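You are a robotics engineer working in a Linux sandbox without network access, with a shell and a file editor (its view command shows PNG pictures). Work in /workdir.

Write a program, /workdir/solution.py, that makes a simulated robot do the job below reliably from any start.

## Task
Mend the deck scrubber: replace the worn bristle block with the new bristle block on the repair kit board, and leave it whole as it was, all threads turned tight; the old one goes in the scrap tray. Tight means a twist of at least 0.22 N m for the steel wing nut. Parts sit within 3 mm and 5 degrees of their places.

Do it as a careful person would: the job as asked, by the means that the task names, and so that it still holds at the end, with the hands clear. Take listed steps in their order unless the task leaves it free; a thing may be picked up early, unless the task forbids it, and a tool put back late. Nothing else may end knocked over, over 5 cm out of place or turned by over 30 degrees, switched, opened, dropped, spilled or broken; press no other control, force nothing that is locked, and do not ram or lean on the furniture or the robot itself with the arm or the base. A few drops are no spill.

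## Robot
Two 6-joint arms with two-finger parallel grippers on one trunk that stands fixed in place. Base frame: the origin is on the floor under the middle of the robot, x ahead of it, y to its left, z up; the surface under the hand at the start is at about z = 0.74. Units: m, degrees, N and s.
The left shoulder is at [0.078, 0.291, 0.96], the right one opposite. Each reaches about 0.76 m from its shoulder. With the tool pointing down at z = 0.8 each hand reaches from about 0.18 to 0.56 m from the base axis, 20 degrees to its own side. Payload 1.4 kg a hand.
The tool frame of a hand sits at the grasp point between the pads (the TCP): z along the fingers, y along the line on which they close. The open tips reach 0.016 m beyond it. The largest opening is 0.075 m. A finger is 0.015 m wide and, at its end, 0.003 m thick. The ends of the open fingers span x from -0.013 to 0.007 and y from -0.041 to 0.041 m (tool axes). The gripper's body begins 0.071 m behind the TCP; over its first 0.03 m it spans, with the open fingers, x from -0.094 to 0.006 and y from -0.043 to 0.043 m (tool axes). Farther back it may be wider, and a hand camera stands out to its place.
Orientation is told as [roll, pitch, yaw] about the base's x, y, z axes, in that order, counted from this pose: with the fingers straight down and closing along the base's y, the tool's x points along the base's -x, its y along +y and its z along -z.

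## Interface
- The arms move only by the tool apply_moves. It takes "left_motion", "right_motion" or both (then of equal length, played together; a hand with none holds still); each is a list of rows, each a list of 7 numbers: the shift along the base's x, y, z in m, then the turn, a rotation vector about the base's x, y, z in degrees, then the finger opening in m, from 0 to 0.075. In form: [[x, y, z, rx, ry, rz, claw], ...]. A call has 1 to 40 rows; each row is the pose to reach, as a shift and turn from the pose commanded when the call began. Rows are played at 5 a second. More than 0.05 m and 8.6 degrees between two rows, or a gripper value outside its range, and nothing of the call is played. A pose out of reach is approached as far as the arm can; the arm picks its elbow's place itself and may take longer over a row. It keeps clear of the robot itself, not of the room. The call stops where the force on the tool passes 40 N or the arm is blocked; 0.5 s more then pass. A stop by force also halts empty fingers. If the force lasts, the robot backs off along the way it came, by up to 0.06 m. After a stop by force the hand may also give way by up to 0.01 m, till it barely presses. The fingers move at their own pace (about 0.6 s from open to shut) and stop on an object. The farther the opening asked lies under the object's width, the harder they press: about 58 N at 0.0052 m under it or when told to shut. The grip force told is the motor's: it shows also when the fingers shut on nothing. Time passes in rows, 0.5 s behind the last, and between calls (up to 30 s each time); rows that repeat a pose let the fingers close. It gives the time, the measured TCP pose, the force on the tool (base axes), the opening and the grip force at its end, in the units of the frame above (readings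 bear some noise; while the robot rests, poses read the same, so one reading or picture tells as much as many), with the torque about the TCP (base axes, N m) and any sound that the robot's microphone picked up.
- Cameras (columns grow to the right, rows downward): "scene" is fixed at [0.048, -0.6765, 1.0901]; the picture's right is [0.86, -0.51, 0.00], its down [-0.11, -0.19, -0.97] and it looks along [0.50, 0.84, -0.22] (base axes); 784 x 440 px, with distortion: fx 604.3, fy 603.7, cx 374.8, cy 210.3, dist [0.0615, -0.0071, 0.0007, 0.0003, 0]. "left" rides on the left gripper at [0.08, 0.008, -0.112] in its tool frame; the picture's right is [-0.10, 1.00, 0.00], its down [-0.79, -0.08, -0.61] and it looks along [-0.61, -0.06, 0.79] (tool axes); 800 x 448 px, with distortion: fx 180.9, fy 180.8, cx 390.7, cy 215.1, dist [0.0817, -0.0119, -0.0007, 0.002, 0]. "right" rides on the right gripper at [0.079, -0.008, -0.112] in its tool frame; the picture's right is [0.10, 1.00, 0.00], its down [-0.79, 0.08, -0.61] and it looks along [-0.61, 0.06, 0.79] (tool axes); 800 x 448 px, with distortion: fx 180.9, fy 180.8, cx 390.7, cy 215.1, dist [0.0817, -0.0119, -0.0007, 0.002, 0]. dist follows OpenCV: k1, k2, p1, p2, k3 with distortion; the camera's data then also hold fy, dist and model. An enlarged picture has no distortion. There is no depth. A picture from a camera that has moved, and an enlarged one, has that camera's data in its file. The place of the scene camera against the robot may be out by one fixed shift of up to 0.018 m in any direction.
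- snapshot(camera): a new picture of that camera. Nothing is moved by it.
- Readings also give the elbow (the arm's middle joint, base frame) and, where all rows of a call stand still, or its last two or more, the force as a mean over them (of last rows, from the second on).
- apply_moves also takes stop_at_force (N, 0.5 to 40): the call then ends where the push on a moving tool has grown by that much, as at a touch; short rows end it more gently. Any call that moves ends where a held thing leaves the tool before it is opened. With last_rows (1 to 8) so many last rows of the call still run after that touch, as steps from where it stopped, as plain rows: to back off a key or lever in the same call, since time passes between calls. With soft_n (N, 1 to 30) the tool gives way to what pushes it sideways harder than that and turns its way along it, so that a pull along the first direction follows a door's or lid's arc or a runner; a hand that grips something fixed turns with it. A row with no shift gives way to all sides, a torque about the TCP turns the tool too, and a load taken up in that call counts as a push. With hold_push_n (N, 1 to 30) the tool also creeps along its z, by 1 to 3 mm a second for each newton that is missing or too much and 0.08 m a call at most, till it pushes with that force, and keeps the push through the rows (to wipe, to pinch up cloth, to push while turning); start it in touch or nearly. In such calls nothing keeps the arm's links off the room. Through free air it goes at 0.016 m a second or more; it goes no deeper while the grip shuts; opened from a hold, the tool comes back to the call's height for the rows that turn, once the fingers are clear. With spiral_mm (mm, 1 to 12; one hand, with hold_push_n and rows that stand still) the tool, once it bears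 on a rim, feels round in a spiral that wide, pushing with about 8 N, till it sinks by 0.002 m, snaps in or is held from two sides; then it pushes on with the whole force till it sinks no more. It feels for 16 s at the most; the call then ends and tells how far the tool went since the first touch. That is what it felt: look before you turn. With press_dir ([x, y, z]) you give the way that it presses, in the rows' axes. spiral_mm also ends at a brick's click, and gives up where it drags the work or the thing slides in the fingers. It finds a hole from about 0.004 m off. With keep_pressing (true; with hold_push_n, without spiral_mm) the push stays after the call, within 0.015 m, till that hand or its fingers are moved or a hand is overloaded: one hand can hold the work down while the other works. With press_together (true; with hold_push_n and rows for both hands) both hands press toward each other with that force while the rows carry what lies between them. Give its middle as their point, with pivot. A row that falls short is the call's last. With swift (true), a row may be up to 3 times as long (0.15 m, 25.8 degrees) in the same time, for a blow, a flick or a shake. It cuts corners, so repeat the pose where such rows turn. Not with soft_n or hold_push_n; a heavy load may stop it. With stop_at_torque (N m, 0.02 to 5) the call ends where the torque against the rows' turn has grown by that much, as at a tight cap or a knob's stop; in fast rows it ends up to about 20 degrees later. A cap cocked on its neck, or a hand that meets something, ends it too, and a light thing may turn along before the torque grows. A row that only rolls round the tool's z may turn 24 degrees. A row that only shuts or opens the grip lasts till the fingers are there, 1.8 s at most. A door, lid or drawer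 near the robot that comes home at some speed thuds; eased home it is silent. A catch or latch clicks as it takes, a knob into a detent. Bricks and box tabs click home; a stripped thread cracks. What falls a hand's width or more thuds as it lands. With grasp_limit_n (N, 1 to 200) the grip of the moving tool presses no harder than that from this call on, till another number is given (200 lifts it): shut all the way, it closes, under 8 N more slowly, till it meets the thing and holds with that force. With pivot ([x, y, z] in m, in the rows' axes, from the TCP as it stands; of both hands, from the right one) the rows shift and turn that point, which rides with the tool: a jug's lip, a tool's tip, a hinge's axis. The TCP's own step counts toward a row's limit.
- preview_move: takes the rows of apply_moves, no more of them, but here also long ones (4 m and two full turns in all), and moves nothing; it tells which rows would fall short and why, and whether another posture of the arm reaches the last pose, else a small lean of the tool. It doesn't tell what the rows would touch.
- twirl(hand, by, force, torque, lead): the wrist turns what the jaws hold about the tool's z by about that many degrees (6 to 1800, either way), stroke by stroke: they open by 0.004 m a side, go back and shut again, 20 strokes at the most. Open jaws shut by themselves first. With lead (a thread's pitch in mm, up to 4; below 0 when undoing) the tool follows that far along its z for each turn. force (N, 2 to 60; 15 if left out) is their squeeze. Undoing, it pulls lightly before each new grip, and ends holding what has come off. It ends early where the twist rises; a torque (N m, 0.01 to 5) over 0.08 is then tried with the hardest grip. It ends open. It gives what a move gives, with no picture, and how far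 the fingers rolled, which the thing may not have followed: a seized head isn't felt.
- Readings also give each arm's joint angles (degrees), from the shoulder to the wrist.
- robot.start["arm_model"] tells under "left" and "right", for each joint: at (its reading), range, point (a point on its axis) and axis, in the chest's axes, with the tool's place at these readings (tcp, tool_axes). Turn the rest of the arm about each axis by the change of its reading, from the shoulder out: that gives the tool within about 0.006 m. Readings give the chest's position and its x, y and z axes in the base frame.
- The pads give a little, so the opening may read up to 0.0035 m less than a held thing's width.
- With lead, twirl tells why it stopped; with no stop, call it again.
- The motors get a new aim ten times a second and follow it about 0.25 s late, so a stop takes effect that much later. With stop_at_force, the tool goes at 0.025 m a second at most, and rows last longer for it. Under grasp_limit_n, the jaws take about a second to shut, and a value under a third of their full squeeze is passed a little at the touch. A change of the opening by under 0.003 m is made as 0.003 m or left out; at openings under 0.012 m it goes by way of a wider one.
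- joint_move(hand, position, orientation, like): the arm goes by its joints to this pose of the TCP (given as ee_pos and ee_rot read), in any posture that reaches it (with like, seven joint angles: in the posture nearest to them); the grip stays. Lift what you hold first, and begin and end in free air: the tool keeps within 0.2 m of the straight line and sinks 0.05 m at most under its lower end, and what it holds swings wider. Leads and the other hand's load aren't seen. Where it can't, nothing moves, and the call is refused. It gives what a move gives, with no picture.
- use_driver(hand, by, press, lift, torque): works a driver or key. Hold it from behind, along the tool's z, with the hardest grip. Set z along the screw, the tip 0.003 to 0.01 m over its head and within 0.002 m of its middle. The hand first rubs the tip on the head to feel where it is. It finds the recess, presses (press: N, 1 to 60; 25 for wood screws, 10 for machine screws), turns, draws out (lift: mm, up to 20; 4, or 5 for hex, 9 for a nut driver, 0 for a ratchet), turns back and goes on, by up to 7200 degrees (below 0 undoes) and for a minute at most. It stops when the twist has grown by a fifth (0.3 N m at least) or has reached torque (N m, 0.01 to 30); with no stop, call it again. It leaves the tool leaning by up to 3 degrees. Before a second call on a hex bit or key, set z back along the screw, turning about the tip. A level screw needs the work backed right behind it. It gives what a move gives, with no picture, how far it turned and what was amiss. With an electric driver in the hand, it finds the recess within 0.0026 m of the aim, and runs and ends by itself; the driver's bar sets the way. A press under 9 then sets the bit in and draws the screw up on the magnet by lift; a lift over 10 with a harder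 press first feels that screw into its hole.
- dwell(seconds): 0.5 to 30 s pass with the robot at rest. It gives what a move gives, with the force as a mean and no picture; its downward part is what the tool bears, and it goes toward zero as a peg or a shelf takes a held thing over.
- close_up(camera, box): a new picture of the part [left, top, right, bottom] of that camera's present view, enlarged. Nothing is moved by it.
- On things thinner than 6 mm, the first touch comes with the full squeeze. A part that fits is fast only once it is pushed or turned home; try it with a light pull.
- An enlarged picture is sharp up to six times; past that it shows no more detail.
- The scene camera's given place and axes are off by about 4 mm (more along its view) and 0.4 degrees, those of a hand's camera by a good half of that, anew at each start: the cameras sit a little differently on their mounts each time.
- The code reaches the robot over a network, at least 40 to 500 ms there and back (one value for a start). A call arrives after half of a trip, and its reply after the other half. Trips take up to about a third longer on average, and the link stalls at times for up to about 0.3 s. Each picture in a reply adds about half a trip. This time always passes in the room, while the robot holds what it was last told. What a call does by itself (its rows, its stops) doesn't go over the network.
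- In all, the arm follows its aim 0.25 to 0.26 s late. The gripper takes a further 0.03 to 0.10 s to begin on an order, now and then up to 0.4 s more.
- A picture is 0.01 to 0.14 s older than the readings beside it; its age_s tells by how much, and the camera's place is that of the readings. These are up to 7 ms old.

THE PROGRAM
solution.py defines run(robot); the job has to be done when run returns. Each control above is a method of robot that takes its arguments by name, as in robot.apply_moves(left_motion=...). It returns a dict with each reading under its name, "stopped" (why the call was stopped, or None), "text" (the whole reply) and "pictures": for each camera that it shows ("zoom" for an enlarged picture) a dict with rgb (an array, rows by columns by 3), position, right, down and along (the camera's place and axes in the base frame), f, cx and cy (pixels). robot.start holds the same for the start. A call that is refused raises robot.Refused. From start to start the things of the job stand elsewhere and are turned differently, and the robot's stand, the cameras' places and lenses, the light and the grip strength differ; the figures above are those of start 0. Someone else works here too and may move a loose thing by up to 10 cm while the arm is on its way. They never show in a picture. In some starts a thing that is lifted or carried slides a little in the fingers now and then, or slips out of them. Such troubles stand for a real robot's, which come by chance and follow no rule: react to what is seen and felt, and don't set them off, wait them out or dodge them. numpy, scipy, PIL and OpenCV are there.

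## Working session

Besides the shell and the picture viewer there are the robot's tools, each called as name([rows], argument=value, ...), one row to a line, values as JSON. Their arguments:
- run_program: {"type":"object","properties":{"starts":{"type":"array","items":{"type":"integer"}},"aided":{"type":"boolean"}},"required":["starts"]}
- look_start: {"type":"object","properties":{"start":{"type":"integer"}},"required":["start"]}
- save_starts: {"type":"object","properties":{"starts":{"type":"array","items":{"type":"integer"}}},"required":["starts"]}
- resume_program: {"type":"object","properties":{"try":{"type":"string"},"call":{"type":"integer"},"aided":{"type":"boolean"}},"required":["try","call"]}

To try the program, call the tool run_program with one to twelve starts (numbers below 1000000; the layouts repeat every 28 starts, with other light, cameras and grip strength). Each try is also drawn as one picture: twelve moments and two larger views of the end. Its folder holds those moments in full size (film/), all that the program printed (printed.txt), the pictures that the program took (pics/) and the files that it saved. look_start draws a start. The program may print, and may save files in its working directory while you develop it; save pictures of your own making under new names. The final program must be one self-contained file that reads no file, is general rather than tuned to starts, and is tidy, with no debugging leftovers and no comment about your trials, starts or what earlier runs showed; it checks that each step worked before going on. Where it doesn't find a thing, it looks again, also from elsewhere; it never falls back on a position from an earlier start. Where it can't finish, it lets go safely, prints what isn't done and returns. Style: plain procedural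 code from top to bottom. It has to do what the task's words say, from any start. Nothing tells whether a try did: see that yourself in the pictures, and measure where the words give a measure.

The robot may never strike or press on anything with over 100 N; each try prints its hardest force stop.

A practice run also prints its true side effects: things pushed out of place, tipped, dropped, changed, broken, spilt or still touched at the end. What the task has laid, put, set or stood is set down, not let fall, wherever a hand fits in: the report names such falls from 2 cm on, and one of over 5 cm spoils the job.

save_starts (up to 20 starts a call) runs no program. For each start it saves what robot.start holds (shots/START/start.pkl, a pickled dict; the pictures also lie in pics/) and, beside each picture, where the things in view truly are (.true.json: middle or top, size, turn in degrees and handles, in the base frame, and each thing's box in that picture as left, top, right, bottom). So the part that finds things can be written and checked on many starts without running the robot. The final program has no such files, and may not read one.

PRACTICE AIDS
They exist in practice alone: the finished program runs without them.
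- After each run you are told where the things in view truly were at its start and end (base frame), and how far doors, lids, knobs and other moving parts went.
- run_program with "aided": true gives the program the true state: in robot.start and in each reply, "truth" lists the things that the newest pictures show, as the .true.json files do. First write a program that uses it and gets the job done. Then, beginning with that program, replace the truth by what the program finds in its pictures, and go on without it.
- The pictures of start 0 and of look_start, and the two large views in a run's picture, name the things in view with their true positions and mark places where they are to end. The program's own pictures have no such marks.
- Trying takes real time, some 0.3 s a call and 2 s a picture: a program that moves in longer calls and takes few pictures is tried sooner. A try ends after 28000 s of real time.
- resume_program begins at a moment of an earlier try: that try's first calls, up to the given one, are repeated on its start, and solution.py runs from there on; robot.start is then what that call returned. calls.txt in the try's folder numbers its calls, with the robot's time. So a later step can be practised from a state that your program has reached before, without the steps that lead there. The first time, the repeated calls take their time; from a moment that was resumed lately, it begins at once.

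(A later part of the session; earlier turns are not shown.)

```bash
cd /workdir/dev/s; cat e_find.py f0_carry.py f1_nut.py
```

```text
# ---------------------------------------------------------------- looking

def new_part(job, name, shape, T, fixed=False):
    """A thing on the board with its pose in the holder's frame; a fixed one sits in the holder and helps to find it."""
    job.parts[name] = SimpleNamespace(name=name, shape=shape, pose=T, fixed=fixed, lost=False)
    return job.parts[name]


def lose(part, what):
    part.lost, part.fixed = True, False
    return Trouble('the %s %s' % (part.name, what))


def picture(hand, box):
    view = dict(ask(hand.job, 'close_up', camera=hand.name, box=box)['pictures']['zoom'])
    view['frame'] = (inverse(camera_pose(view)) @ read_pose(hand) if hand.mount is None else hand.mount) @ inverse(true_pose(hand))
    return view


def calibrate(hand):
    """Find the open fingertips against the bare table, which tells how the camera sits on its mount."""
    for y in (190, 100, 280):
        travel(hand, tool((410, y * hand.side, 945), 0, 25))
        view = picture(hand, TIP_VIEW)
        guesses = [guess for distance in (4, 8) for guess in around(view['frame'] @ true_pose(hand), distance)]
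        mount, score = best_fit(view, finger_shape(opening(hand)), guesses, [], (40, 24, 14, 8, 5, 3, 2), (4, 4, 4, 0.1, 0.1, 0.1))
        note('mount', hand.name, untwist(inverse(view['frame'] @ true_pose(hand)) @ mount), score)  # DBG
        if score > 0.24:
            hand.mount = mount
            return
    raise Trouble('the %s camera does not show its fingers' % hand.name)


def hand_screens(hand, without=None):
    """What rides with the hand and hides the view."""
    load = [(hand.load.shape, hand.mount @ hand.held)] if hand.load and hand.load is not without else []
    return [(finger_shape(opening(hand), 1.5), hand.mount)] + load


def screens(hand, view, without):
    """Everything known that may hide a part from this hand's camera."""
    parts = [part for part in hand.job.parts.values() if part is not without and part is not hand.load and not part.lost]
    return [(part.shape, view['frame'] @ part.pose) for part in parts] + hand_screens(hand, without)


def assembly(job):
    return [body for part in job.parts.values() if part.fixed for body in transformed(part.shape, part.pose)]


def register(hand, view, frame, far):
    """Fit the holder and all that sits in it; from far off first along with the board, which it stands a little loose on."""
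    fixed, fingers = assembly(hand.job), hand_screens(hand)
    loose = [(part.shape, part.pose) for part in hand.job.parts.values() if not (part.fixed or part.lost or part is hand.load)]
    if far:
        frame = fit(view, fixed + BOARD, frame, fingers, (20, 12, 7), riders=[item for item in loose if item[0] is not hand.job.parts['board'].shape])[0]
    return fit(view, fixed, frame, fingers, (5, 3, 2, 2) if far else (7, 5, 3, 2, 2), riders=loose)


def frame_guesses(hand, view):
    yield from around(view['frame'], 5) + around(view['frame'], 11)[1:]
    yield view['frame'] @ search(view, assembly(hand.job), place(), hand_screens(hand), 40, 4, range(-6, 7, 3))[0]


def align(hand, view):
    """Bring the view and the hand's belief into line with the holder, if enough of it is in sight. Tells whether all is well."""
    if len(outline(view, assembly(hand.job), view['frame'], hand_screens(hand))[0]) < 240:
        note('look skipped', len(outline(view, assembly(hand.job), view['frame'], hand_screens(hand))[0])); record(hand, view)  # DBG
        return True
    fits = [register(hand, view, view['frame'], False)]
    for guess in frame_guesses(hand, view):
        fits.append(register(hand, view, guess, True))
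        frame, score, count = max(fits, key=lambda found: found[1] * (found[2] > 180))
        if len(fits) >= 3 and score > 0.47:
            break
    note('look', hand.name, difference(true_pose(hand), inverse(frame) @ hand.mount), np.array([f[1] for f in fits]), count)  # DBG
    view['score'] = score  # DBG
    if score > 0.4 and count > 180:
        view['frame'] = frame
        learn(hand, inverse(frame) @ hand.mount)
    record(hand, view)  # DBG
    return view['frame'] is frame


def look(hand, box=WORK_VIEW):
    """A picture of the holder from where the hand is; a second one if the arm was not yet at rest."""
    for _ in range(2):
        view = picture(hand, box)
        if align(hand, view):
            return view
        hand.job.reply = ask(hand.job, 'dwell', seconds=1)
    hand.lost = True
    raise Trouble('the %s hand has lost sight of the holder' % hand.name)


def worn_slot(view):
    """The slot that shows no bright new bristles, if just one of them does."""
    points = [[(x, slot + y, 52) for x in range(25, 66, 10) for y in (-8, 0, 8)] for slot in SLOTS]
    brass = lookup(tint(view, 'gold'), project(view, carry(view['frame'], points))).mean(1)
    note('brass', brass)  # DBG
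    return SLOTS[brass.argmin()] if brass.min() < 0.2 and np.sort(brass)[1] > 0.4 else None


def find_holder(hand):
    """Look for the holder from high up, by its colours and then by its edges."""
    job = hand.job
    for x, y in ((420, 45), (440, 110), (380, 0), (440, 200), (330, 160)):
        with suppress(Trouble):
            travel(hand, inverse(holder_frame(hand)) @ tool((x, y * hand.side, 958), 0, 15))
        view, fingers = picture(hand, WIDE_VIEW), hand_screens(hand)
        T = inverse(holder_frame(hand)) @ place(x + 30, 0, BOARD_LEVEL)
        for reach, step, turns in ((200, 10, range(-90, 91, 6)), (15, 3, range(-8, 9, 2))):
            T, merit = search(view, assembly(job), T, fingers, reach, step, turns)
        T = holder_frame(hand) @ T
        note('holder', hand.name, T[:3, 3], heading(T), merit)  # DBG
        hand.belief[6:] = *T[:3, 3], heading(T)
        hand.doubt[6:, 6:] += np.diag(np.square([20, 20, 5, 4]))
        view['frame'] = hand.mount @ inverse(true_pose(hand))
        whole = in_picture(view, carry(view['frame'], [(x, y, BAR_SEAT) for x in (0, 70) for y in (-PIN_Y, PIN_Y)])).all()
        if merit > 0.1 and whole and align(hand, view) and (job.slot or worn_slot(view)):
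            hand.lost = False
            return view
    raise Trouble('the scrubber is nowhere to be seen')


def see(hand, view, part, guesses, spread, reaches=(10, 6, 3, 2)):
    """Fit a part to a view. Gives its pose and the score of the fit."""
    T, score = best_fit(view, part.shape, [view['frame'] @ guess for guess in guesses], screens(hand, view, part), reaches, spread)
    T = inverse(view['frame']) @ T
    note('see', part.name, untwist(T), score)  # DBG
    record(hand, view, part.name, {part.name: T}, score)  # DBG
    return T, score


# ---------------------------------------------------------------- finding loose things

def heights(job, part, points):
    """How high the other things reach under these points."""
    far = 1e6
    scene = [(other.shape, raised(other.pose, -far)) for other in job.parts.values() if other is not part and not other.lost]
    return np.maximum(far * (1 - trace(scene, np.c_[points[:, :2], np.full(len(points), -far)])[0]), TABLE_TOP)


def resting(job, part, T):
    """The pose in which a part comes to lie when it is let down at T: with its middle as low as its base allows."""
    base = lattice(*part.shape[0].points.max(0)[:2] * 0.88, 3)
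    floor = heights(job, part, carry(level(T, 0), base))
    height, along, across = linprog([1, 0, 0], -np.c_[np.ones(len(base)), base[:, :2]], -floor, bounds=(None, None)).x
    return level(T, height) @ pose(rotation(np.degrees(np.arctan([across, -along, 0]))))


def views_of(hand, part):
    """Pictures from above of the place where a part was, and then of the places beside it; each with its place."""
    x, y = from_shoulder(hand, part.pose)
    there = place(*part.pose[:2, 3], 0, np.degrees(np.arctan2(y, x)))
    for x, y in ((0, 0), (-30, 70), (-30, -70), (70, 0), (-80, 0)):
        fly(hand, within_reach(hand, there @ tool((x - 20, y, 125 if part.shape is NUT else 155), 0, 15)))
        view = picture(hand, WIDE_VIEW)
        align(hand, view)
        yield view, there @ place(x, y)


def turn_step(part):
    return 1600 / np.ptp(part.shape[0].points, axis=0).max()


def nearby(hand, view, part, T, flips=(0,)):
    """Where a part's colours fit best close to T, and the merit of that."""
    hiding, turns = screens(hand, view, part), np.arange(-4, 5) * 0.3 * turn_step(part)
    return max((search(view, part.shape, T @ place(yaw=flip), hiding, 22, 2, turns) for flip in flips), key=lambda found: found[1])


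def by_colour(hand, view, part, there):
    """Poses in which a coloured part may lie."""
    T = search(view, part.shape, raised(there, 8), screens(hand, view, part), 150, 8, np.arange(0, 360, turn_step(part)))[0]
    found = [nearby(hand, view, part, level(T, height), (0, 180)) for height in (0, 12, 25)]
    note('   merits', np.array([merit for _, merit in found]))  # DBG
    return [resting(hand.job, part, guess) for T, merit in found if merit > 0.2 for guess in around(T, 3)]


def by_edges(hand, view, part, there):
    """Poses in which a small steel part may lie."""
    shifts, found = lattice(60, 60, 1.5), []
    shifts[:, 2] = heights(hand.job, part, there[:3, 3] + shifts)
    for turn in range(0, 180, 12):
        T = place(*there[:3, 3], turn)
        merits = edge_merits(view, part.shape, T, shifts)
        found.append((merits.max(), place(*shifts[merits.argmax()]) @ T))
    note('   merits', np.array([merit for merit, _ in found]))  # DBG
    return [T for _, T in sorted(found, key=lambda entry: -entry[0])[:8]]


def find(hand, part, means, *seats):
    """Look for a part that is not where it was thought to be; it may also sit in one of these seats."""
    for view, there in views_of(hand, part):
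        guesses = [part.pose, *seats, *means(hand, view, part, there)]
        T, score = see(hand, view, part, guesses, (4, 4, 0.5, 1, 1, 4), (8, 5, 3, 2))
        if score > 0.42:
            part.pose, part.lost = T, False
            return
    raise Trouble('the %s is nowhere to be seen' % part.name)


# ---------------------------------------------------------------- carrying

def take(hand, part, grip, box, spread, put_away=None):
    """Note that the hand holds a part by this grip, how to see it there, and how to get rid of it after a mishap."""
    hand.load, hand.width, hand.grip, hand.held, part.fixed = part, opening(hand), grip, inverse(grip), False
    hand.box, hand.spread, hand.put_away = box, spread, put_away


def holding(hand, T):
    """The tool pose that has the held part at T. A part that has swung far in the fingers stays aslant, above T."""
    swing = rotation_vector((hand.grip @ hand.held)[:3, :3])
    slant = pose(rotation(swing * max(0, 1 - 10 / (np.linalg.norm(swing) + 1e-9))))
    return raised(T @ slant, -carry(slant, corners(hand.load.shape))[:, 2].min()) @ inverse(hand.held)


def see_load(hand):
    """Measure how the part sits in the fingers; it may have slid down or swung about them."""
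    part, view, now = hand.load, picture(hand, hand.box), true_pose(hand)
    T, score = see(hand, view, part, around(now @ hand.held, 2), hand.spread)
    if score < 0.5:
        swings = [place(*FINGERTIP) @ pose(rotation([0, angle, 0])) @ place(*np.negative(FINGERTIP)) for angle in range(-30, 31, 15)]
        guesses = [raised(now @ swing @ hand.held, -drop) for swing in swings for drop in (0, 5, 10, 16)]
        T = see(hand, view, part, [T] + guesses, hand.spread)[0]
        T, score = see(hand, view, part, around(T, 2) + [raised(T, 3), raised(T, -3)], hand.spread)
    if score < 0.3:
        raise Trouble('the %s does not show in the fingers' % part.name)
    note('   held', part.name, untwist(inverse(now @ hand.held) @ T), 'all', untwist(hand.grip @ inverse(now) @ T), 'w', opening(hand), 'at', T[:3, 3], score)  # DBG
    if score > 0.43 or np.linalg.norm(T[:3, 3] - part.pose[:3, 3]) > 8:
        hand.held = inverse(now) @ T
    part.pose = now @ hand.held


def check_grip(hand):
    """A part that has slid far in the fingers cannot be fitted; it has to be put down and taken anew."""
    if abs(opening(hand) - hand.width) > 1.2 or np.abs(untwist(hand.grip @ hand.held) / (9, 9, 9, 15, 15, 15)).max() > 1:
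        raise Trouble('the %s has slid in the fingers' % hand.load.name)


def lift(hand, height):
    """Raise the held part, level, until all of it is about this high; under a load the joints trail by a good deal."""
    part, goal = hand.load, level(hand.load.pose, height)
    for _ in range(5):
        move(hand, holding(hand, goal), step=4)
        align(hand, picture(hand, WORK_VIEW))
        see_load(hand)
        if carry(part.pose, corners(part.shape))[:, 2].min() > height - 3.5:
            return
        correct(hand, 0.7)
    raise Trouble('the %s does not come up' % part.name)


def haul(hand, *places):
    """Carry the held part through these poses in short legs, with an eye on it, and go back a leg if it meets something."""
    part = hand.load
    for T in places:
        legs = [leg @ inverse(hand.grip) for leg in way(hand, level(part.pose, T[2, 3]) @ hand.grip, T @ hand.grip, 30)]
        for number, leg in enumerate(legs, 1 - len(legs)):
            before = hand.goal
            inject(hand)  # DBG
            if move(hand, holding(hand, leg), step=15) or np.linalg.norm(shortfall(hand)[:2]) > 10:
                show(hand, 'MET')  # DBG
                move(hand, before)
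                raise Trouble('the %s has met something on its way' % part.name)
            correct(hand, 0.3)
            if number % 2 == 0:
                see_load(hand)


def lower(hand):
    """Go down until the held part bears on something, then ease the push."""
    pushes = []
    for _ in range(22):
        stopped = move(hand, raised(hand.goal, -3))
        pushes.append(hand.job.reply[hand.name + '_ft_force'][2])
        if stopped or pushes[-1] > max(pushes[0], 0) + 7 or difference(read_pose(hand), hand.command)[2] < -5:
            break
    show(hand, 'lowered %s' % pushes)  # DBG
    move(hand, raised(hand.goal, 0 if stopped else 2.5))


def set_down(hand, spot, claw):
    part = hand.load
    hand.trim[2], hand.put_away = 0, None
    move(hand, holding(hand, raised(spot, 8)), step=5)
    lower(hand)
    note('   set down', part.name, untwist(part.pose))  # DBG
    part.pose = level(part.pose, spot[2, 3])
    release(hand, claw, 55)
    T, score = see(hand, picture(hand, WORK_VIEW), part, around(part.pose, 4), (5, 5, 5, 2, 2, 8))
    if score < 0.33 or np.linalg.norm(T[:3, 3] - part.pose[:3, 3]) > 16:
        raise lose(part, 'does not lie where it was put')


def let_go(hand):
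    """After a mishap: put away what the hand holds, or at least put it down, then open the hand and take it up."""
    with suppress(Trouble):
        if hand.load and hand.put_away:
            hand.put_away(hand.job)
    with suppress(Trouble):
        if hand.load:
            hand.load.lost, hand.trim[2] = True, 0
            lower(hand)
    hand.load = None
    if hand.claw == 0:
        jaws(hand, min(opening(hand) + 10, 75))
    with suppress(Trouble):
        rise(hand)


# ---------------------------------------------------------------- the wing nut
# Its angle is that of the wing which points to the blocks, and grows as it is undone.

PITCH, NUT_FREE, NUT_HEIGHT, WING, HUB = 1.25, 35.5, 45, 2.8, 15.4
THREAD, WING_TORQUE, HUB_TORQUE = 2200, 0.75, {1: 1.5, -1: 1.15}
ON_STUD_SPREAD, NUT_GRIP = (1.5, 1.5, 2, 0.1, 0.1, 10), tool((0, -14, 12), -90, 10)


def wing_grip(job, angle):
    """The near wing between the fingertips; the hand can go right round the stud like this."""
    return place(*job.nut_middle, yaw=angle) @ tool((-14, 0, 12), 0, job.nut_lean)


def hub_grip(job, angle):
    """The hub between the fingertips, so that they drive the wings like a fork."""
    return place(*job.nut_middle, yaw=angle) @ tool((-2, 0, 2), 0, 40, at=TIP_CORNER)


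def choose_nut_hand(job):
    for job.nut_lean in (7, 10, 13, 16):
        for hand in job.hands:
            if ease(hand, *[raised(wing_grip(job, angle), 12) for angle in (-98, -45, 0, 45, 78)]) > 30:
                return hand
    raise Trouble('the wing nut is out of reach')


def wind_to(job, angle):
    """Note that the nut has turned to this angle."""
    job.turned += angle - job.nut_angle
    job.nut_middle[2] = np.clip(job.nut_middle[2] + (angle - job.nut_angle) * PITCH / 360, NUT_SEAT, NUT_FREE)
    job.nut_angle = angle
    job.parts['wing nut'].pose = place(z=job.nut_middle[2], yaw=angle + 90)


def see_wings(job):
    """Look at the nut on the stud. Tells by how much its angle differs from what was thought."""
    wind_to(job, job.nut_angle)
    hand, nut = job.nut_hand, job.parts['wing nut']
    view = look(hand)
    T = see(hand, view, nut, [nut.pose @ place(yaw=turn) for turn in range(0, 180, 12)], ON_STUD_SPREAD, (6, 4, 3, 2))[0]
    T, score = see(hand, view, nut, around(T, 1.5) + [T @ place(yaw=-7), T @ place(yaw=7)], ON_STUD_SPREAD, (4, 3, 2, 2))
    if score < 0.35 or np.linalg.norm(T[:2, 3]) > 5:
        raise lose(nut, 'does not show on the stud')
    change = wrap(heading(T) - heading(nut.pose), 180)
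    job.nut_middle += (T[:3, 3] - (0, 0, 1) - job.nut_middle) * (0.7, 0.7, 0.25)
    wind_to(job, job.nut_angle + change)
    return change


def go_to_nut(job):
    fly(job.nut_hand, within_reach(job.nut_hand, raised(wing_grip(job, -90), 50)))
    see_wings(job)


def hand_angle(T):
    return wrap(heading(T) + 180)


def resistance(hand, sense):
    return -sense * hand.job.reply[hand.name + '_moment'][2]


def grip_nut(job, sense):
    """Grip the nut for a stroke: by a wing, or if that has just stalled and there is room for it, by the hub."""
    hand = job.nut_hand

    def choice():
        job.nut_angle = wrap(job.nut_angle + 8 + 10 * sense, 180) - 8 - 10 * sense
        return hub_grip if job.effort == 'stalled' and -63 < sense * job.nut_angle < 42 else wing_grip

    for _ in range(6):
        grip = choice()
        hand.claw = 22 if grip is hub_grip else 13
        travel(hand, raised(grip(job, min(job.nut_angle, 83)), 24))
        change = see_wings(job)
        if abs(change) < 10 and choice() is grip and grasp(hand, grip(job, min(job.nut_angle, 83)), HUB if grip is hub_grip else WING):
            hand.width = opening(hand)
            return grip
    raise Trouble('the fingers do not get hold of the wing nut')


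def wind(job, grip, end, limit):
    """Turn the hand about the stud to `end`. Tells whether the nut withstood the torque `limit`, or pried the fingers apart."""
    hand = job.nut_hand
    sense, wary = np.sign(end - hand_angle(hand.goal)), 0
    trail = []  # DBG
    while sense * (end - hand_angle(hand.goal)) > 1:
        angle = hand_angle(hand.goal)
        if wary <= 0 and abs(resistance(hand, sense)) < 0.3 * limit and abs(end - angle) > 20:
            rows = np.linspace(angle, end, int(abs(end - angle) / (6 if grip is wing_grip else 3)) + 2)[1:]
            wary = 3 * move(hand, *[grip(job, row) for row in rows], stop_at_torque=0.33 * limit)
        elif move(hand, grip(job, angle + np.clip(end - angle, -2.5, 2.5))):
            return True
        else:
            wary -= 1
        trail.append('%.0f:%.0f/%.2f/%.1f%s' % (hand_angle(hand.goal), hand_angle(true_pose(hand)), resistance(hand, sense), opening(hand), job.reply.get('sound') or ''))  # DBG
        pried = grip is wing_grip and opening(hand) > hand.width + 1.1
        if resistance(hand, sense) > (0.25 if pried else limit):
            note('stroke STALL', grip.__name__, 'from', job.nut_angle, 'turned', job.turned, 'level', job.nut_middle, 't', job.reply['time'], ' '.join(trail))  # DBG
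            return True
    note('stroke', grip.__name__, 'from', job.nut_angle, 'turned', job.turned, 'level', job.nut_middle, 't', job.reply['time'], ' '.join(trail))  # DBG
    return False


def holds_fast(job):
    """A tight nut withstands the way back too, unlike one that has caught on a block. It is then turned tight again."""
    hand = job.nut_hand
    angle, reached = hand_angle(hand.goal), resistance(hand, -1)
    return wind(job, wing_grip, angle + 27, max(0.7 * reached, 0.35)) and wind(job, wing_grip, angle - 10, WING_TORQUE)


def stroke(job, sense):
    """Grip the nut, turn it on and let go. Tells whether it is tight.

    Near their seat the wings may catch on the corners of the blocks, and then need the stronger grip."""
    hand = job.nut_hand
    grip, tight = grip_nut(job, sense), False
    if grip is wing_grip:
        stalled = wind(job, grip, 90 * sense - 8, WING_TORQUE)
        tight = sense < 0 and stalled and job.effort and job.nut_angle - hand_angle(hand.goal) < 30 and holds_fast(job)
        job.effort = 'stalled' if stalled else None
    else:
        ends = sense * (min(sense * job.nut_angle + 65, 69) - np.arange(0, 25, 3))
        wind(job, grip, next((end for end in ends if ease(hand, raised(grip(job, end), 24)) > 30), ends[-1]), HUB_TORQUE[sense])
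        job.effort = 'forced'
    reached = hand_angle(true_pose(hand))
    wind_to(job, reached if grip is wing_grip else reached - sense * min(20, abs(reached - job.nut_angle)))
    hand.goal = grip(job, reached)
    release(hand, 22 if grip is hub_grip else 13, 24)
    return tight


def unscrew(job):
    """Turn the nut until its thread has run out and its wings stand along the bar."""
    go_to_nut(job)
    progress = []
    while job.turned < THREAD + 70 or abs(wrap(job.nut_angle - 85, 180)) > 12:
        progress.append(job.turned)
        if len(progress) > 30 or len(progress) > 5 and progress[-1] < progress[-6] + 20:
            raise Trouble('the wing nut does not come loose')
        stroke(job, 1)
    job.turned -= 200


def tighten(job):
    """Turn the nut down until it is tight. If it binds high up on the stud it sits askew, and is turned back first."""
    go_to_nut(job)
    for _ in range(25):
        if job.effort and job.nut_middle[2] > NUT_SEAT + 4:
            job.effort = None
            stroke(job, 1)
        elif stroke(job, -1):
            note('TIGHT angle', job.nut_angle, 'turned', job.turned, 'level', job.nut_middle)  # DBG
            return
    raise Trouble('the wing nut does not get tight')


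def on_stud(nut):
    return np.linalg.norm(nut.pose[:2, 3]) < 3 and nut.pose[2, 3] < STUD_TOP - 0.9


def find_nut(job):
    nut = job.parts['wing nut']
    if nut.lost:
        find(job.nut_hand, nut, by_edges, *[place(z=job.nut_middle[2], yaw=turn) for turn in range(0, 180, 15)])


def nut_spot(job):
    """A place for the nut that is out of the way of the bar and the blocks."""
    return place(-25, 60, PLATE_TOP) if job.slot < 0 else place(-68, 170, 0)


def pick_nut(job):
    """Take the nut by its far wing, which leaves it in the camera's sight, and lift it higher than the stud."""
    hand, nut = job.nut_hand, job.parts['wing nut']
    hand.claw = 13
    for height in (50, 24, 24, 24):
        nut.pose = place(*nut.pose[:3, 3], wrap(heading(nut.pose) - 75, 180) + 75)
        fly(hand, raised(nut.pose @ NUT_GRIP, height))
        guesses = [guess @ place(yaw=turn) for guess in around(nut.pose, 3) for turn in (-12, 0, 12)]
        T, score = see(hand, look(hand), nut, guesses, (4, 4, 0.3, 0.1, 0.1, 10))
        if score < 0.4:
            raise lose(nut, 'is not where it was')
        nut.pose = level(T, nut.pose[2, 3])
        if height < 50 and grasp(hand, nut.pose @ NUT_GRIP, WING):
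            take(hand, nut, NUT_GRIP, TIP_VIEW, (3, 3, 3, 3, 3, 3))
            lift(hand, NUT_HEIGHT)
            hand.put_away = lay_nut_aside
            return
    raise Trouble('the fingers do not get hold of the wing nut')


def lay_nut_aside(job):
    hand, nut = job.nut_hand, job.parts['wing nut']
    lift(hand, NUT_HEIGHT)
    haul(hand, place(-25, nut.pose[1, 3], NUT_HEIGHT), level(nut_spot(job), 34))
    set_down(hand, nut_spot(job), 13)


def take_nut_off(job):
    nut = job.parts['wing nut']
    find_nut(job)
    if on_stud(nut):
        unscrew(job)
        checkpoint(job, 'unscrew')  # DBG
    if np.linalg.norm(nut.pose[:3, 3] - nut_spot(job)[:3, 3]) > 10:
        pick_nut(job)
        lay_nut_aside(job)


def set_nut_on_stud(job):
    hand, nut = job.nut_hand, job.parts['wing nut']
    over = place(z=STUD_TOP + 4)
    pick_nut(job)
    haul(hand, place(-25, 0, NUT_HEIGHT), place(z=NUT_HEIGHT))
    for _ in range(4):
        check_grip(hand)
        for _ in range(3):
            settle(hand, holding(hand, over), 0.4)
            look(hand)
            see_load(hand)
            if np.linalg.norm(nut.pose[:2, 3]) < 0.7:
                break
        move(hand, holding(hand, place(z=NUT_FREE - 2)), step=1.5)
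        look(hand)
        see_load(hand)
        if on_stud(nut):
            return release(hand, 13, 24)
        lift(hand, NUT_HEIGHT)
    raise Trouble('the wing nut does not go onto the stud')


def put_nut_back(job):
    find_nut(job)
    if not on_stud(job.parts['wing nut']):
        set_nut_on_stud(job)
        checkpoint(job, 'nut_on')  # DBG
    tighten(job)
```

```bash
cd /workdir/dev/s; cat f2_bar.py f3_blocks.py f9_run.py x_dbg.py
```

```text
# ---------------------------------------------------------------- the clamp bar
# In its place the blocks leave room for the fingers only at its ends, and it is too heavy to be carried by one end.
# So its left end is raised over the stud and swung out about the right pin; there it can be taken by its middle.
# A stance is the bar's swing and pitch about that pin, and the lean of the fingers against the bar, which pivots between them.

BAR_MIDDLE, BAR_WIDTH, BAR_HEIGHT, BAR_SPREAD = tool((0, 0, 3.5), -90, 15), 21.5, 41, (5, 5, 5, 4, 8, 4)
END_PINCH, PAD = (0, 118, 7), (0.5, 0, 13.5)
SWING, OVER_STUD, RESTING, SLANTED, UPRIGHT = 20, 13, -3.5, 38, 20


def swung(swing, pitch):
    return place(0, -PIN_Y, BAR_SEAT, swing) @ pose(rotation([pitch, 0, 0])) @ place(0, PIN_Y)


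def end_grip(lean):
    return tool(END_PINCH, -90, lean, at=PAD)


def stance_of(bar):
    along = bar.pose[:3, 1]
    swing = np.degrees(np.arctan2(-along[0], along[1]))
    return np.array([swing, np.degrees(np.arcsin(along[2])), SLANTED if swing < 12 else UPRIGHT])


def unrolled(bar):
    swing, pitch, _ = stance_of(bar)
    return place(*bar.pose[:3, 3], swing) @ pose(rotation([pitch, 0, 0]))


def on_pin(bar):
    x, y, z = carry(bar.pose, (0, -PIN_Y, 0))
    return np.hypot(x, y + PIN_Y) < 6 and z < 29.5


def in_place(bar):
    ends = [(0, -PIN_Y, 0), (0, PIN_Y, 0)]
    return (np.abs(carry(bar.pose, ends) - carry(swung(0, 0), ends)) < (6, 8, 11)).all()


def note_bar(bar, T):
    bar.pose, bar.lost = T @ place(yaw=180 * (T[1, 1] < 0)), False
    bar.fixed = in_place(bar)
    if bar.fixed:
        bar.pose = swung(0, 0)


def see_bar(job, height=70):
    hand, bar = job.left, job.parts['clamp bar']
    bar.fixed = False
    fly(hand, within_reach(hand, raised(unrolled(bar) @ BAR_MIDDLE, height)))
    T, score = see(hand, look(hand), bar, around(bar.pose, 5), BAR_SPREAD, (14, 8, 5, 3, 2))
    if score < 0.55:
        raise lose(bar, 'is not where it was')
    note_bar(bar, T)


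def find_bar(job):
    bar = job.parts['clamp bar']
    if bar.lost:
        find(job.left, bar, by_colour, swung(0, 0))
        note_bar(bar, bar.pose)


def take_bar_end(job):
    """Take the bar's end so lightly that its other end stays down. Gives the stance in which it was taken."""
    hand, bar = job.left, job.parts['clamp bar']
    stance = stance_of(bar)
    goal, hand.claw = raised(unrolled(bar) @ end_grip(stance[2]), 0 if bar.fixed else -1 - 11 * abs(bar.pose[2, 0])), 33
    for height in (60, 24, 24, 24):
        fly(hand, raised(goal, height))
        look(hand)
        if height < 60 and grasp(hand, goal, BAR_WIDTH + 1, 22):
            show(hand, 'bar end %s' % untwist(bar.pose))  # DBG
            take(hand, bar, end_grip(stance[2]), WORK_VIEW, BAR_SPREAD)
            return stance
    raise Trouble('the fingers do not get hold of the clamp bar')


def guide_bar(job, first, last, step):
    """Lead the held end of the bar about the right pin, from one stance to another."""
    hand = job.left
    slide = np.linalg.norm(carry(true_pose(hand), PAD) - (0, -PIN_Y, BAR_SEAT)) - END_PINCH[1] - PIN_Y
    stances = np.linspace(first, last, 2 if first is last else 5)[1:]
    hand.held = inverse(end_grip(last[2]))
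    stopped = move(hand, *[swung(swing, pitch) @ place(y=np.clip(slide, -3, 2)) @ end_grip(lean) for swing, pitch, lean in stances], step=step, turn=3)
    show(hand, 'guide %s %.1f' % (np.array(last), slide))  # DBG
    if stopped or np.linalg.norm(shortfall(hand)[:2]) > 10:
        raise Trouble('the clamp bar does not swing freely')


def hold_bar_at(job, stance):
    look(job.left)
    for _ in range(2):
        guide_bar(job, stance, stance, 4)
        correct(job.left, 0.45)


def swing_bar(job, swing):
    """Raise the bar's left end higher than the stud and swing it to this angle. Gives the stance it then has."""
    stance = take_bar_end(job)
    high, there = (stance[0], OVER_STUD, SLANTED), (swing, OVER_STUD, SLANTED)
    guide_bar(job, stance, high, 4)
    hold_bar_at(job, high)
    for first, last in zip(np.linspace(high, there, 4), np.linspace(high, there, 4)[1:]):
        guide_bar(job, first, last, 8)
    return there


def swing_bar_out(job):
    hand = job.left
    guide_bar(job, swing_bar(job, SWING), (SWING, RESTING + 1, UPRIGHT), 5)
    hand.trim[2] = 0
    lower(hand)
    release(hand, 35, 30)
    job.parts['clamp bar'].pose = swung(SWING, RESTING) @ pose(rotation([0, -9, 0]))


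def swing_bar_in(job):
    hand, bar = job.left, job.parts['clamp bar']
    high, half, low = swing_bar(job, 0), (0, 6, SLANTED), (0, -0.8, SLANTED)
    for _ in range(3):
        for above, below in ((high, half), (half, low)):
            hold_bar_at(job, above)
            guide_bar(job, above, below, 3)
        if bar.pose[2, 3] < BAR_SEAT + 6:
            bar.pose = swung(0, 0)
            return release(hand, 30, 50)
        guide_bar(job, low, high, 4)
    raise Trouble('the clamp bar does not go down over the stud')


def pick_bar(job):
    """Take the bar by its middle and lift it higher than the pins."""
    hand, bar = job.left, job.parts['clamp bar']
    for hand.claw in (35, 29, 29):
        see_bar(job, 24)
        if grasp(hand, unrolled(bar) @ BAR_MIDDLE, BAR_WIDTH):
            take(hand, bar, BAR_MIDDLE, LOW_VIEW, BAR_SPREAD, lay_bar_aside)
            see_load(hand)
            return lift(hand, BAR_HEIGHT)
    raise Trouble('the fingers do not get hold of the clamp bar')


def lay_bar_aside(job):
    hand, spot = job.left, place(-77, 0, 0)
    if hand.load.pose[2, 3] < BAR_HEIGHT - 3:
        lift(hand, BAR_HEIGHT)
    haul(hand, level(spot, BAR_HEIGHT))
    set_down(hand, spot, 35)


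def hang_bar_on_pin(job):
    hand, bar = job.left, job.parts['clamp bar']
    over = swung(SWING, 0)
    pick_bar(job)
    haul(hand, level(over, BAR_HEIGHT))
    for _ in range(4):
        check_grip(hand)
        for _ in range(4):
            settle(hand, holding(hand, level(over, 38)))
            look(hand)
            see_load(hand)
            miss = carry(bar.pose, (0, -PIN_Y, 0)) - (0, -PIN_Y, 38)
            note('   hole', miss)  # DBG
            if np.linalg.norm(miss * (1, 1, 0.25)) < 1.3:
                break
        move(hand, holding(hand, raised(over, 3)), step=2)
        look(hand)
        see_load(hand)
        if on_pin(bar):
            move(hand, holding(hand, swung(SWING, RESTING)), step=3)
            release(hand, 35, 40)
            bar.pose = swung(SWING, RESTING) @ pose(rotation([0, -9, 0]))
            return
        lift(hand, BAR_HEIGHT)
    raise Trouble('the clamp bar does not go onto its pin')


def take_bar_off(job):
    bar = job.parts['clamp bar']
    find_bar(job)
    if not bar.fixed:
        see_bar(job)
    if on_pin(bar) and stance_of(bar)[0] < SWING - 3:
        swing_bar_out(job)
        see_bar(job)
    if carry(bar.pose, (0, -PIN_Y, 0))[0] > -55 or bar.pose[2, 3] > 5:
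        pick_bar(job)
        lay_bar_aside(job)


def put_bar_back(job):
    bar = job.parts['clamp bar']
    find_bar(job)
    see_bar(job)
    if not on_pin(bar):
        hang_bar_on_pin(job)
        see_bar(job)
    if on_pin(bar) and not in_place(bar):
        swing_bar_in(job)
        see_bar(job)
    if not in_place(bar):
        raise Trouble('the clamp bar is not in its place')


# ---------------------------------------------------------------- the bristle blocks

LEANS = (20, 25, 30, 35, 40, 45)
BLOCK_WIDTH, BLOCK_LENGTH, BLOCK_SPREAD, HELD_SPREAD = 32.2, 58.6, (5, 5, 6, 1, 1, 8), (4, 3, 4, 3, 5, 3)
MOUTH_X, CLEAR_X, WORN_HEIGHT, NEW_HEIGHT, STAND = -31, -54, 45, 27, place(-38, -205)


def block_grip(yaw, lean):
    return tool((9, 0, 15.5), yaw, lean)


def in_slot(job, x, z=0):
    return place(x, job.slot, PLATE_TOP + z)


def entered(job, block):
    """Whether a block lies in the slot or at its mouth."""
    x, y, z = block.pose[:3, 3]
    return x > MOUTH_X - 6 and abs(y - job.slot) < 8 and z < PLATE_TOP + 9 and abs(heading(block.pose)) < 15


def slot_ease(job, hand, lean):
    return ease(hand, *[in_slot(job, x, z) @ block_grip(0, lean) for x, z in ((SEATED_X + 10, 0), (SEATED_X, 24), (SEATED_X - 15, 48), (CLEAR_X, 35))])


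def easiest(options):
    """The first of the options at which the arm is at ease, or else the best of them."""
    option = max(options, key=lambda option: min(options[option], 46))
    if options[option] < 25:
        raise Trouble('a block is out of reach')
    return option


def take_block_in_slot(job, hand, block):
    grip, hand.claw = block_grip(0, easiest({lean: slot_ease(job, hand, lean) for lean in LEANS})), 41
    for back, height in [(15, 48)] + [(0, 24)] * 3:
        fly(hand, place(-back, 0, height) @ block.pose @ grip)
        view = look(hand)
        if not block.fixed:
            block.pose = see(hand, view, block, around(block.pose, 3), (6, 2, 1, 1, 1, 3))[0]
        if not back and grasp(hand, block.pose @ grip, BLOCK_WIDTH, 18):
            take(hand, block, grip, WORK_VIEW, HELD_SPREAD)
            hand.held = inverse(true_pose(hand)) @ block.pose
            return
    raise Trouble('the fingers do not get hold of the %s' % block.name)


def slide(job, hand, x, z):
    """Slide the held block along its slot, and ease off if it jams."""
    before = hand.goal
    stopped = move(hand, holding(hand, in_slot(job, x, z)), step=4)
    show(hand, 'slide %d' % x)  # DBG
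    if stopped or abs(shortfall(hand)[0]) > 13:
        move(hand, before)
        raise Trouble('the %s jams in the slot' % hand.load.name)


def draw_out(job, hand):
    """Draw the held block out of the slot and clear of the holder."""
    block = hand.load
    for x, z in ((14, 0.5), (-6, 2), (MOUTH_X, 4)):
        if x < block.pose[0, 3]:
            slide(job, hand, x, z)
            correct(hand, 0.4)
    jaws(hand, 0)
    for _ in range(4):
        look(hand)
        see_load(hand)
        if block.pose[0, 3] < -24:
            return move(hand, holding(hand, in_slot(job, CLEAR_X, 12)))
        correct(hand, 0.4)
        slide(job, hand, MOUTH_X, 2)
    raise Trouble('the %s does not slide out' % block.name)


def claw_for(yaw):
    return 72 if yaw % 180 else 48


def comfort(job, hand, block, T, yaw, lean):
    """The arm's ease at a grip on a block that lies at T; 0 if the open hand or its camera would come too near to anything."""
    goal = T @ block_grip(yaw, lean)
    fingers = corners(finger_shape(claw_for(yaw)))
    body = [(x, y, z) for x in (-94, -40, 6) for y in (-43, 0, 43) for z in (-71, -100)]
    camera = [(x, y, z) for x in (40, 70, 98) for y in (-28, 0, 28) for z in (-95, -130)]
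    points = carry(goal, np.vstack([fingers, body, camera]))
    gaps = [(carry(inverse(other.pose), points) @ body.planes[:, :3].T + body.planes[:, 3]).max(1).min()
            for other in job.parts.values() if other is not block and not other.lost for body in other.shape]
    return ease(hand, goal, raised(goal, 52)) if min(*gaps, points[:, 2].min() - TABLE_TOP) > 3 else 0


def block_grips(job, hand, block):
    return {(yaw, lean): comfort(job, hand, block, block.pose, yaw, lean) for lean in LEANS for yaw in (0, 180, 90, -90)}


def find_block(job, hand, block):
    if block.lost:
        find(hand, block, by_colour, *[in_slot(job, x) for x in range(MOUTH_X, 38, 6)])


def see_block(hand, block):
    """Look from close by whether a block still lies where it was."""
    view = picture(hand, WORK_VIEW)
    T, merit = nearby(hand, view, block, block.pose)
    T, score = see(hand, view, block, around(T, 2.5), BLOCK_SPREAD, (8, 5, 3, 2))
    note('   merit', merit)  # DBG
    if merit < 0.2 or score < 0.35 or np.linalg.norm(difference(block.pose, T)) > 20:
        raise lose(block, 'is not where it was')
    block.pose = T


def pick_block(job, hand, block, plan, put_away):
    """Take a block that lies free, by the grip that `plan` chooses."""
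    yaw, lean = plan(job)
    note('plan', yaw, lean, heading(job.stand), job.regrip)  # DBG
    grip, hand.claw = block_grip(yaw, lean), claw_for(yaw)
    for _ in range(3):
        fly(hand, within_reach(hand, raised(block.pose @ grip, 80)))
        see_block(hand, block)
        travel(hand, raised(block.pose @ grip, 52))
        see_block(hand, block)
        correct(hand, 0.8)
        move(hand, raised(block.pose @ grip, 28), step=8)
        if grasp(hand, block.pose @ grip, BLOCK_LENGTH if yaw % 180 else BLOCK_WIDTH):
            take(hand, block, grip, WORK_VIEW, HELD_SPREAD, put_away)
            return see_load(hand)
    raise Trouble('the fingers do not get hold of the %s' % block.name)


def see_tray(job, view, T):
    """Where near T the tray shows in a view, and the merit of that."""
    tray = job.parts['scrap tray']
    for reach, step, turns in ((150, 10, range(-90, 90, 15)), (12, 2, range(-12, 13, 3))):
        T, merit = search(view, TRAY, T, screens(job.left, view, tray), reach, step, turns)
    note('tray', untwist(T), merit)  # DBG
    record(job.left, view, 'tray', {tray.name: T}, merit)  # DBG
    return place(*T[:3, 3], wrap(heading(T), 180)), merit


def find_tray(job):
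    tray = job.parts['scrap tray']
    for view, there in views_of(job.left, tray):
        T, merit = see_tray(job, view, place(*there[:3, 3]))
        if merit > 0.5:
            tray.pose, tray.lost = T, False
            return
    raise Trouble('the scrap tray is nowhere to be seen')


def in_tray(job, block):
    flange = carry(inverse(job.parts['scrap tray'].pose) @ block.pose, block.shape[0].points)
    return (np.abs(flange) < (78, 63, 20)).all()


def lay_in_tray(job):
    hand, worn, tray = job.left, job.left.load, job.parts['scrap tray']
    along_hand = place(yaw=-hand_angle(hand.grip))
    lift(hand, WORN_HEIGHT)
    if worn.pose[1, 3] < 150:
        haul(hand, place(CLEAR_X, 165, WORN_HEIGHT) @ along_hand)
        T, merit = see_tray(job, picture(hand, WIDE_VIEW), tray.pose)
        if merit > 0.5 and np.linalg.norm(T[:2, 3] - tray.pose[:2, 3]) > 35:
            tray.pose = T
    spot = raised(tray.pose, TRAY_FLOOR) @ along_hand
    haul(hand, level(spot, WORN_HEIGHT - 3))
    set_down(hand, spot, min(75, hand.width + 14))


def scrap_worn_block(job):
    hand, worn = job.left, job.parts['worn block']
    find_tray(job)
    find_block(job, hand, worn)
    if entered(job, worn):
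        take_block_in_slot(job, hand, worn)
        draw_out(job, hand)
        hand.put_away = lay_in_tray
        lay_in_tray(job)
    elif not in_tray(job, worn):
        pick_block(job, hand, worn, lambda job: easiest(block_grips(job, hand, worn)), lay_in_tray)
        lay_in_tray(job)
    find_tray(job)
    if not in_tray(job, worn):
        raise Trouble('the worn block is not in the tray')


def plan_new_block(job):
    """A grip on the new block that serves for the slot; or else one by which it can be stood, better turned, beside the holder."""
    hand, block = job.right, job.parts['new block']
    grips = block_grips(job, hand, block)
    direct = {(0, lean): min(grips[0, lean], slot_ease(job, hand, lean)) for lean in LEANS}
    for bend in (34, 26):
        job.stand, job.regrip = STAND, max(direct.values()) < bend
        if not job.regrip:
            return easiest(direct)
        for turn in sorted(range(-150, 151, 15), key=abs):
            job.stand = STAND @ place(yaw=turn)
            for grip in grips:
                if grips[grip] > bend and comfort(job, hand, block, job.stand, *grip) > bend:
                    return grip
    raise Trouble('the new block is out of reach')


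def stand_new_block(job):
    """Stand the new block on the board beside the holder."""
    hand, block = job.right, job.parts['new block']
    if entered(job, block):
        draw_out(job, hand)
    if block.pose[1, 3] > -150 and block.pose[0, 3] < -35:
        haul(hand, place(CLEAR_X, -180, NEW_HEIGHT))
    haul(hand, level(job.stand, NEW_HEIGHT))
    set_down(hand, job.stand, min(75, hand.width + 14))


def bring_to_slot(job):
    hand, block = job.right, job.parts['new block']
    for y, box in ((min(block.pose[1, 3], -185), None), (-150, WIDE_VIEW), (job.slot, WORK_VIEW)):
        haul(hand, place(CLEAR_X, y, NEW_HEIGHT))
        check_grip(hand)
        if box:
            look(hand, box)
    for x, z in ((CLEAR_X + 10, 8), (MOUTH_X, 5)):
        settle(hand, holding(hand, in_slot(job, x, z)), 0.8)
        look(hand)
        see_load(hand)
        check_grip(hand)
    move(hand, holding(hand, in_slot(job, MOUTH_X, -1)), step=2)
    jaws(hand, 0, 15)


def push_home(job):
    hand, block = job.right, job.parts['new block']
    for x in (-20, -10, 0, 15, 30):
        if x > block.pose[0, 3]:
            slide(job, hand, x, -1)
    move(hand, holding(hand, in_slot(job, SEATED_X + 10, -1)), step=4)
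    show(hand, 'home')  # DBG
    look(hand)
    see_load(hand)
    hand.goal = true_pose(hand)
    release(hand, 41, 24)
    move(hand, place(-15, 0, 24) @ hand.goal)
    T, score = see(hand, look(hand), block, around(block.pose, 2), (4, 1, 1, 1, 1, 1))
    x, y, z = T[:3, 3] - in_slot(job, SEATED_X)[:3, 3]
    if score < 0.35 or x < -1.5 or abs(y) > 3 or z > 4:
        raise Trouble('the new block is not home')
    block.pose, block.fixed, block.lost = in_slot(job, SEATED_X), True, False


def fit_new_block(job):
    hand, block = job.right, job.parts['new block']
    find_block(job, hand, block)
    if entered(job, block):
        take_block_in_slot(job, hand, block)
        return push_home(job)
    for _ in range(4):
        pick_block(job, hand, block, plan_new_block, stand_new_block)
        lift(hand, max(NEW_HEIGHT, block.pose[2, 3] + 8))
        if not job.regrip:
            bring_to_slot(job)
            return push_home(job)
        stand_new_block(job)
    raise Trouble('the new block cannot be turned to face the slot')


# ---------------------------------------------------------------- the job

def get_ready(job):
    """Find the scrubber with both hands, and the slot with the worn block."""
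    new_part(job, 'board', BOARD, place())
    new_part(job, 'holder', HOLDER, place(), True)
    new_part(job, 'clamp bar', BAR, place(z=BAR_SEAT), True)
    new_part(job, 'wing nut', NUT, place(z=NUT_SEAT))
    new_part(job, 'scrap tray', TRAY, place(20, 220)).lost = True
    new_part(job, 'new block', NEW_BLOCK, place(20, -220)).lost = True
    for slot in SLOTS:
        new_part(job, slot, NEW_BLOCK, place(SEATED_X, slot, PLATE_TOP), True)
    for hand in job.hands:
        park(hand)
    for hand in job.hands:
        jaws(hand, 75)
        calibrate(hand)
        view = find_holder(hand)
        if not job.slot:
            job.slot = worn_slot(view)
            new_part(job, 'worn block', WORN_BLOCK, job.parts.pop(job.slot).pose, True)
        park(hand)
    job.nut_hand = choose_nut_hand(job)
    note('nut hand', job.nut_hand.name, job.nut_lean)  # DBG


def attempt(job, step):
    """Do a step with one hand while the other keeps away. After a mishap, the step starts over from what is then seen."""
    hand = job.right if step is fit_new_block else job.nut_hand if step in (take_nut_off, put_nut_back) else job.left
    for tries_left in range(6, -1, -1):
        try:
            park(job.left if hand is job.right else job.right)
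            if hand.lost:
                find_holder(hand)
            return step(job)
        except Trouble as trouble:
            note('TROUBLE', trouble, job.reply['time'])  # DBG
            checkpoint(job, 'trouble%d' % CALLS[0])  # DBG
            let_go(hand)
            if not tries_left:
                raise


def run(robot):
    job = SimpleNamespace(robot=robot, reply=robot.start, parts={}, slot=None, stand=STAND, regrip=False,
                          nut_middle=np.array([0, 0, NUT_SEAT]), nut_angle=-90, turned=0, effort=None)
    job.left, job.right = job.hands = new_hand(job, 'left', 1), new_hand(job, 'right', -1)
    steps = [take_nut_off, take_bar_off, scrap_worn_block, fit_new_block, put_bar_back, put_nut_back]
    job = resumed(robot, job); steps = steps[job.next:]  # DBG
    try:
        if not RESUME:  # DBG
         get_ready(job)
        while steps:
            note('=====', steps[0].__name__, job.reply['time'])  # DBG
            attempt(job, steps[0])
            job.next += 1; checkpoint(job, steps[0].__name__)  # DBG
            steps.pop(0)
    except Trouble as trouble:
        note('GIVEN UP', trouble)  # DBG
        print('Not done, because %s: %s.' % (trouble, ', '.join(step.__name__.replace('_', ' ') for step in steps)))
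    except Exception: dump(); raise  # DBG
    for hand in job.hands:
        with suppress(Trouble):
            park(hand)
    dump()  # DBG


import pickle
np.set_printoptions(precision=2, suppress=True, linewidth=170)
LOG = []; RAW = []; CALLS = [0]; RESUME = None
NOTES = open('notes.txt', 'w') if 'glob' not in dir() else None
def note(*a):
    print(*[(round(float(v), 2) if isinstance(v, (float, np.floating)) else v) for v in a], file=NOTES, flush=True)
def record(hand, view, tag='', over={}, score=None):
    job = hand.job
    if 'png' not in view: view['png'] = cv2.imencode('.jpg', view['rgb'], [cv2.IMWRITE_JPEG_QUALITY, 97, cv2.IMWRITE_JPEG_SAMPLING_FACTOR, cv2.IMWRITE_JPEG_SAMPLING_FACTOR_444])[1]
    parts = {k: (over.get(k, true_pose(hand) @ hand.held if p is hand.load else p.pose).copy(), p.fixed) for k, p in job.parts.items()}
    LOG.append(dict(tag=tag, hand=hand.name, png=view['png'], view={k: view[k] for k in ('f', 'cx', 'cy', 'frame', 'position', 'right', 'down', 'along') if k in view}, mount=hand.mount, w=opening(hand),
                    score=view.get('score', 0) if score is None else score, parts=parts, t=job.reply['time'], load=hand.load and hand.load.name, call=CALLS[0]))
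    print('      #%d c%d t%.0f' % (len(LOG) - 1, CALLS[0], job.reply['time']), file=NOTES, flush=True)
def raw(hand):
    r = hand.job.reply
    RAW.append(dict(hand=hand.name, call=CALLS[0], cmd=hand.command.copy(), r={k: v for k, v in r.items() if k not in ('pictures', 'truth')}))
    if r.get('sound') or r['stopped'] and 'torque' not in r['stopped']: note('EVENT', CALLS[0], r['time'], r.get('sound'), r['stopped'])
def dump():
    pickle.dump(RAW, open('raw.pkl', 'wb')); pickle.dump(LOG, open('log.pkl', 'wb'))
def scene_shot(job, P, w, tag):
    if not hasattr(job, 'sc'): job.sc = {k: v for k, v in job.robot.snapshot(camera='scene')['pictures']['scene'].items() if k != 'rgb'}
    c = carry(inverse(camera_pose(job.sc)) @ holder_frame(job.left), P); u, v = project(job.sc, c); k = job.sc['f'] * w / c[2] / 2
    r = job.robot.close_up(camera='scene', box=[int(x) for x in (max(0, u - k), max(0, v - k * .56), min(784, u + k), min(440, v + k * .56))])
    job.n = getattr(job, 'n', 0) + 1
    cv2.imwrite(f's{job.n:03d}_{tag}.png', r['pictures']['zoom']['rgb'][..., ::-1]); return r
def show(hand, tag=''):
    r = hand.job.reply; n = hand.name; R = holder_frame(hand)[:3, :3]
    note(tag, 't', r['time'], 'tip', carry(true_pose(hand), FINGERTIP), 'yaw', wrap(heading(true_pose(hand)) + 180), 'lag', R.T @ difference(read_pose(hand), hand.command)[:3], 'F', R.T @ r[n + '_ft_force'], 'w', opening(hand), r[n + '_finger_force'], r['stopped'] or '', r.get('sound') or '')
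class Counting:
    def __init__(self, robot): self.r = robot; self.Refused = robot.Refused; self.start = robot.start
    def __getattr__(self, name):
        def call(**k):
            CALLS[0] += 1
            return getattr(self.r, name)(**k)
        return call
def checkpoint(job, tag):
    robot, reply = job.robot, job.reply; job.robot = None; job.reply = {k: v for k, v in reply.items() if k != 'pictures'}
    funs = [getattr(h, 'put_away', None) for h in job.hands]
    for h, fn in zip(job.hands, funs): h.put_away = fn and fn.__name__
    pickle.dump((job, CALLS[0]), open(f'cp_{tag}.pkl', 'wb')); job.robot, job.reply = robot, reply
    for h, fn in zip(job.hands, funs): h.put_away = fn
    note('CHECKPOINT', tag, 'call', CALLS[0], 't', reply['time'])
INJECT = None; DROP = {}
def inject(hand):
    if not INJECT: return
    job = hand.job
    if not DROP:
        rng = np.random.default_rng(int(abs(np.sum(job.robot.start['pictures']['scene']['rgb'][::7, ::7].astype(int)))) + INJECT[0] if 'pictures' in job.robot.start and 'scene' in job.robot.start['pictures'] else INJECT[0])
        for name, (p, lo, hi) in INJECT[1].items(): DROP[name] = int(rng.integers(lo, hi + 1)) if rng.random() < p else -1
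        note('DROP PLAN', DROP)
    name = hand.load.name
    if name in DROP:
        DROP[name] -= 1
        if DROP[name] == -1:
            note('INJECTED DROP', name, untwist(hand.load.pose))
            w = (opening(hand) + 6) / 1000
            job.robot.apply_moves(**{hand.name + '_motion': [[0] * 6 + [w]] * 3})
            job.reply = job.robot.apply_moves(**{hand.name + '_motion': [[0] * 7] * 4})
def resumed(robot, job):
    if not RESUME:
        job.robot = Counting(robot); job.next = 0
        return job
    job, CALLS[0] = pickle.load(open(f'/workdir/runs/{RESUME[0]}/cp_{RESUME[1]}.pkl', 'rb')); job.robot = Counting(robot)
    for h in job.hands: h.put_away = getattr(h, 'put_away', None) and globals()[h.put_away]
    note('restored', job.reply['time'], robot.start['time']); return job
def tru(job, name, cam='scene'):
    r = job.robot.snapshot(camera=cam)
    return [(carry(inverse(holder_frame(job.left)), np.array(t['centre']) * 1000), t['yaw'], t.get('tilt')) for t in r['truth'] if t['name'] == name]
```

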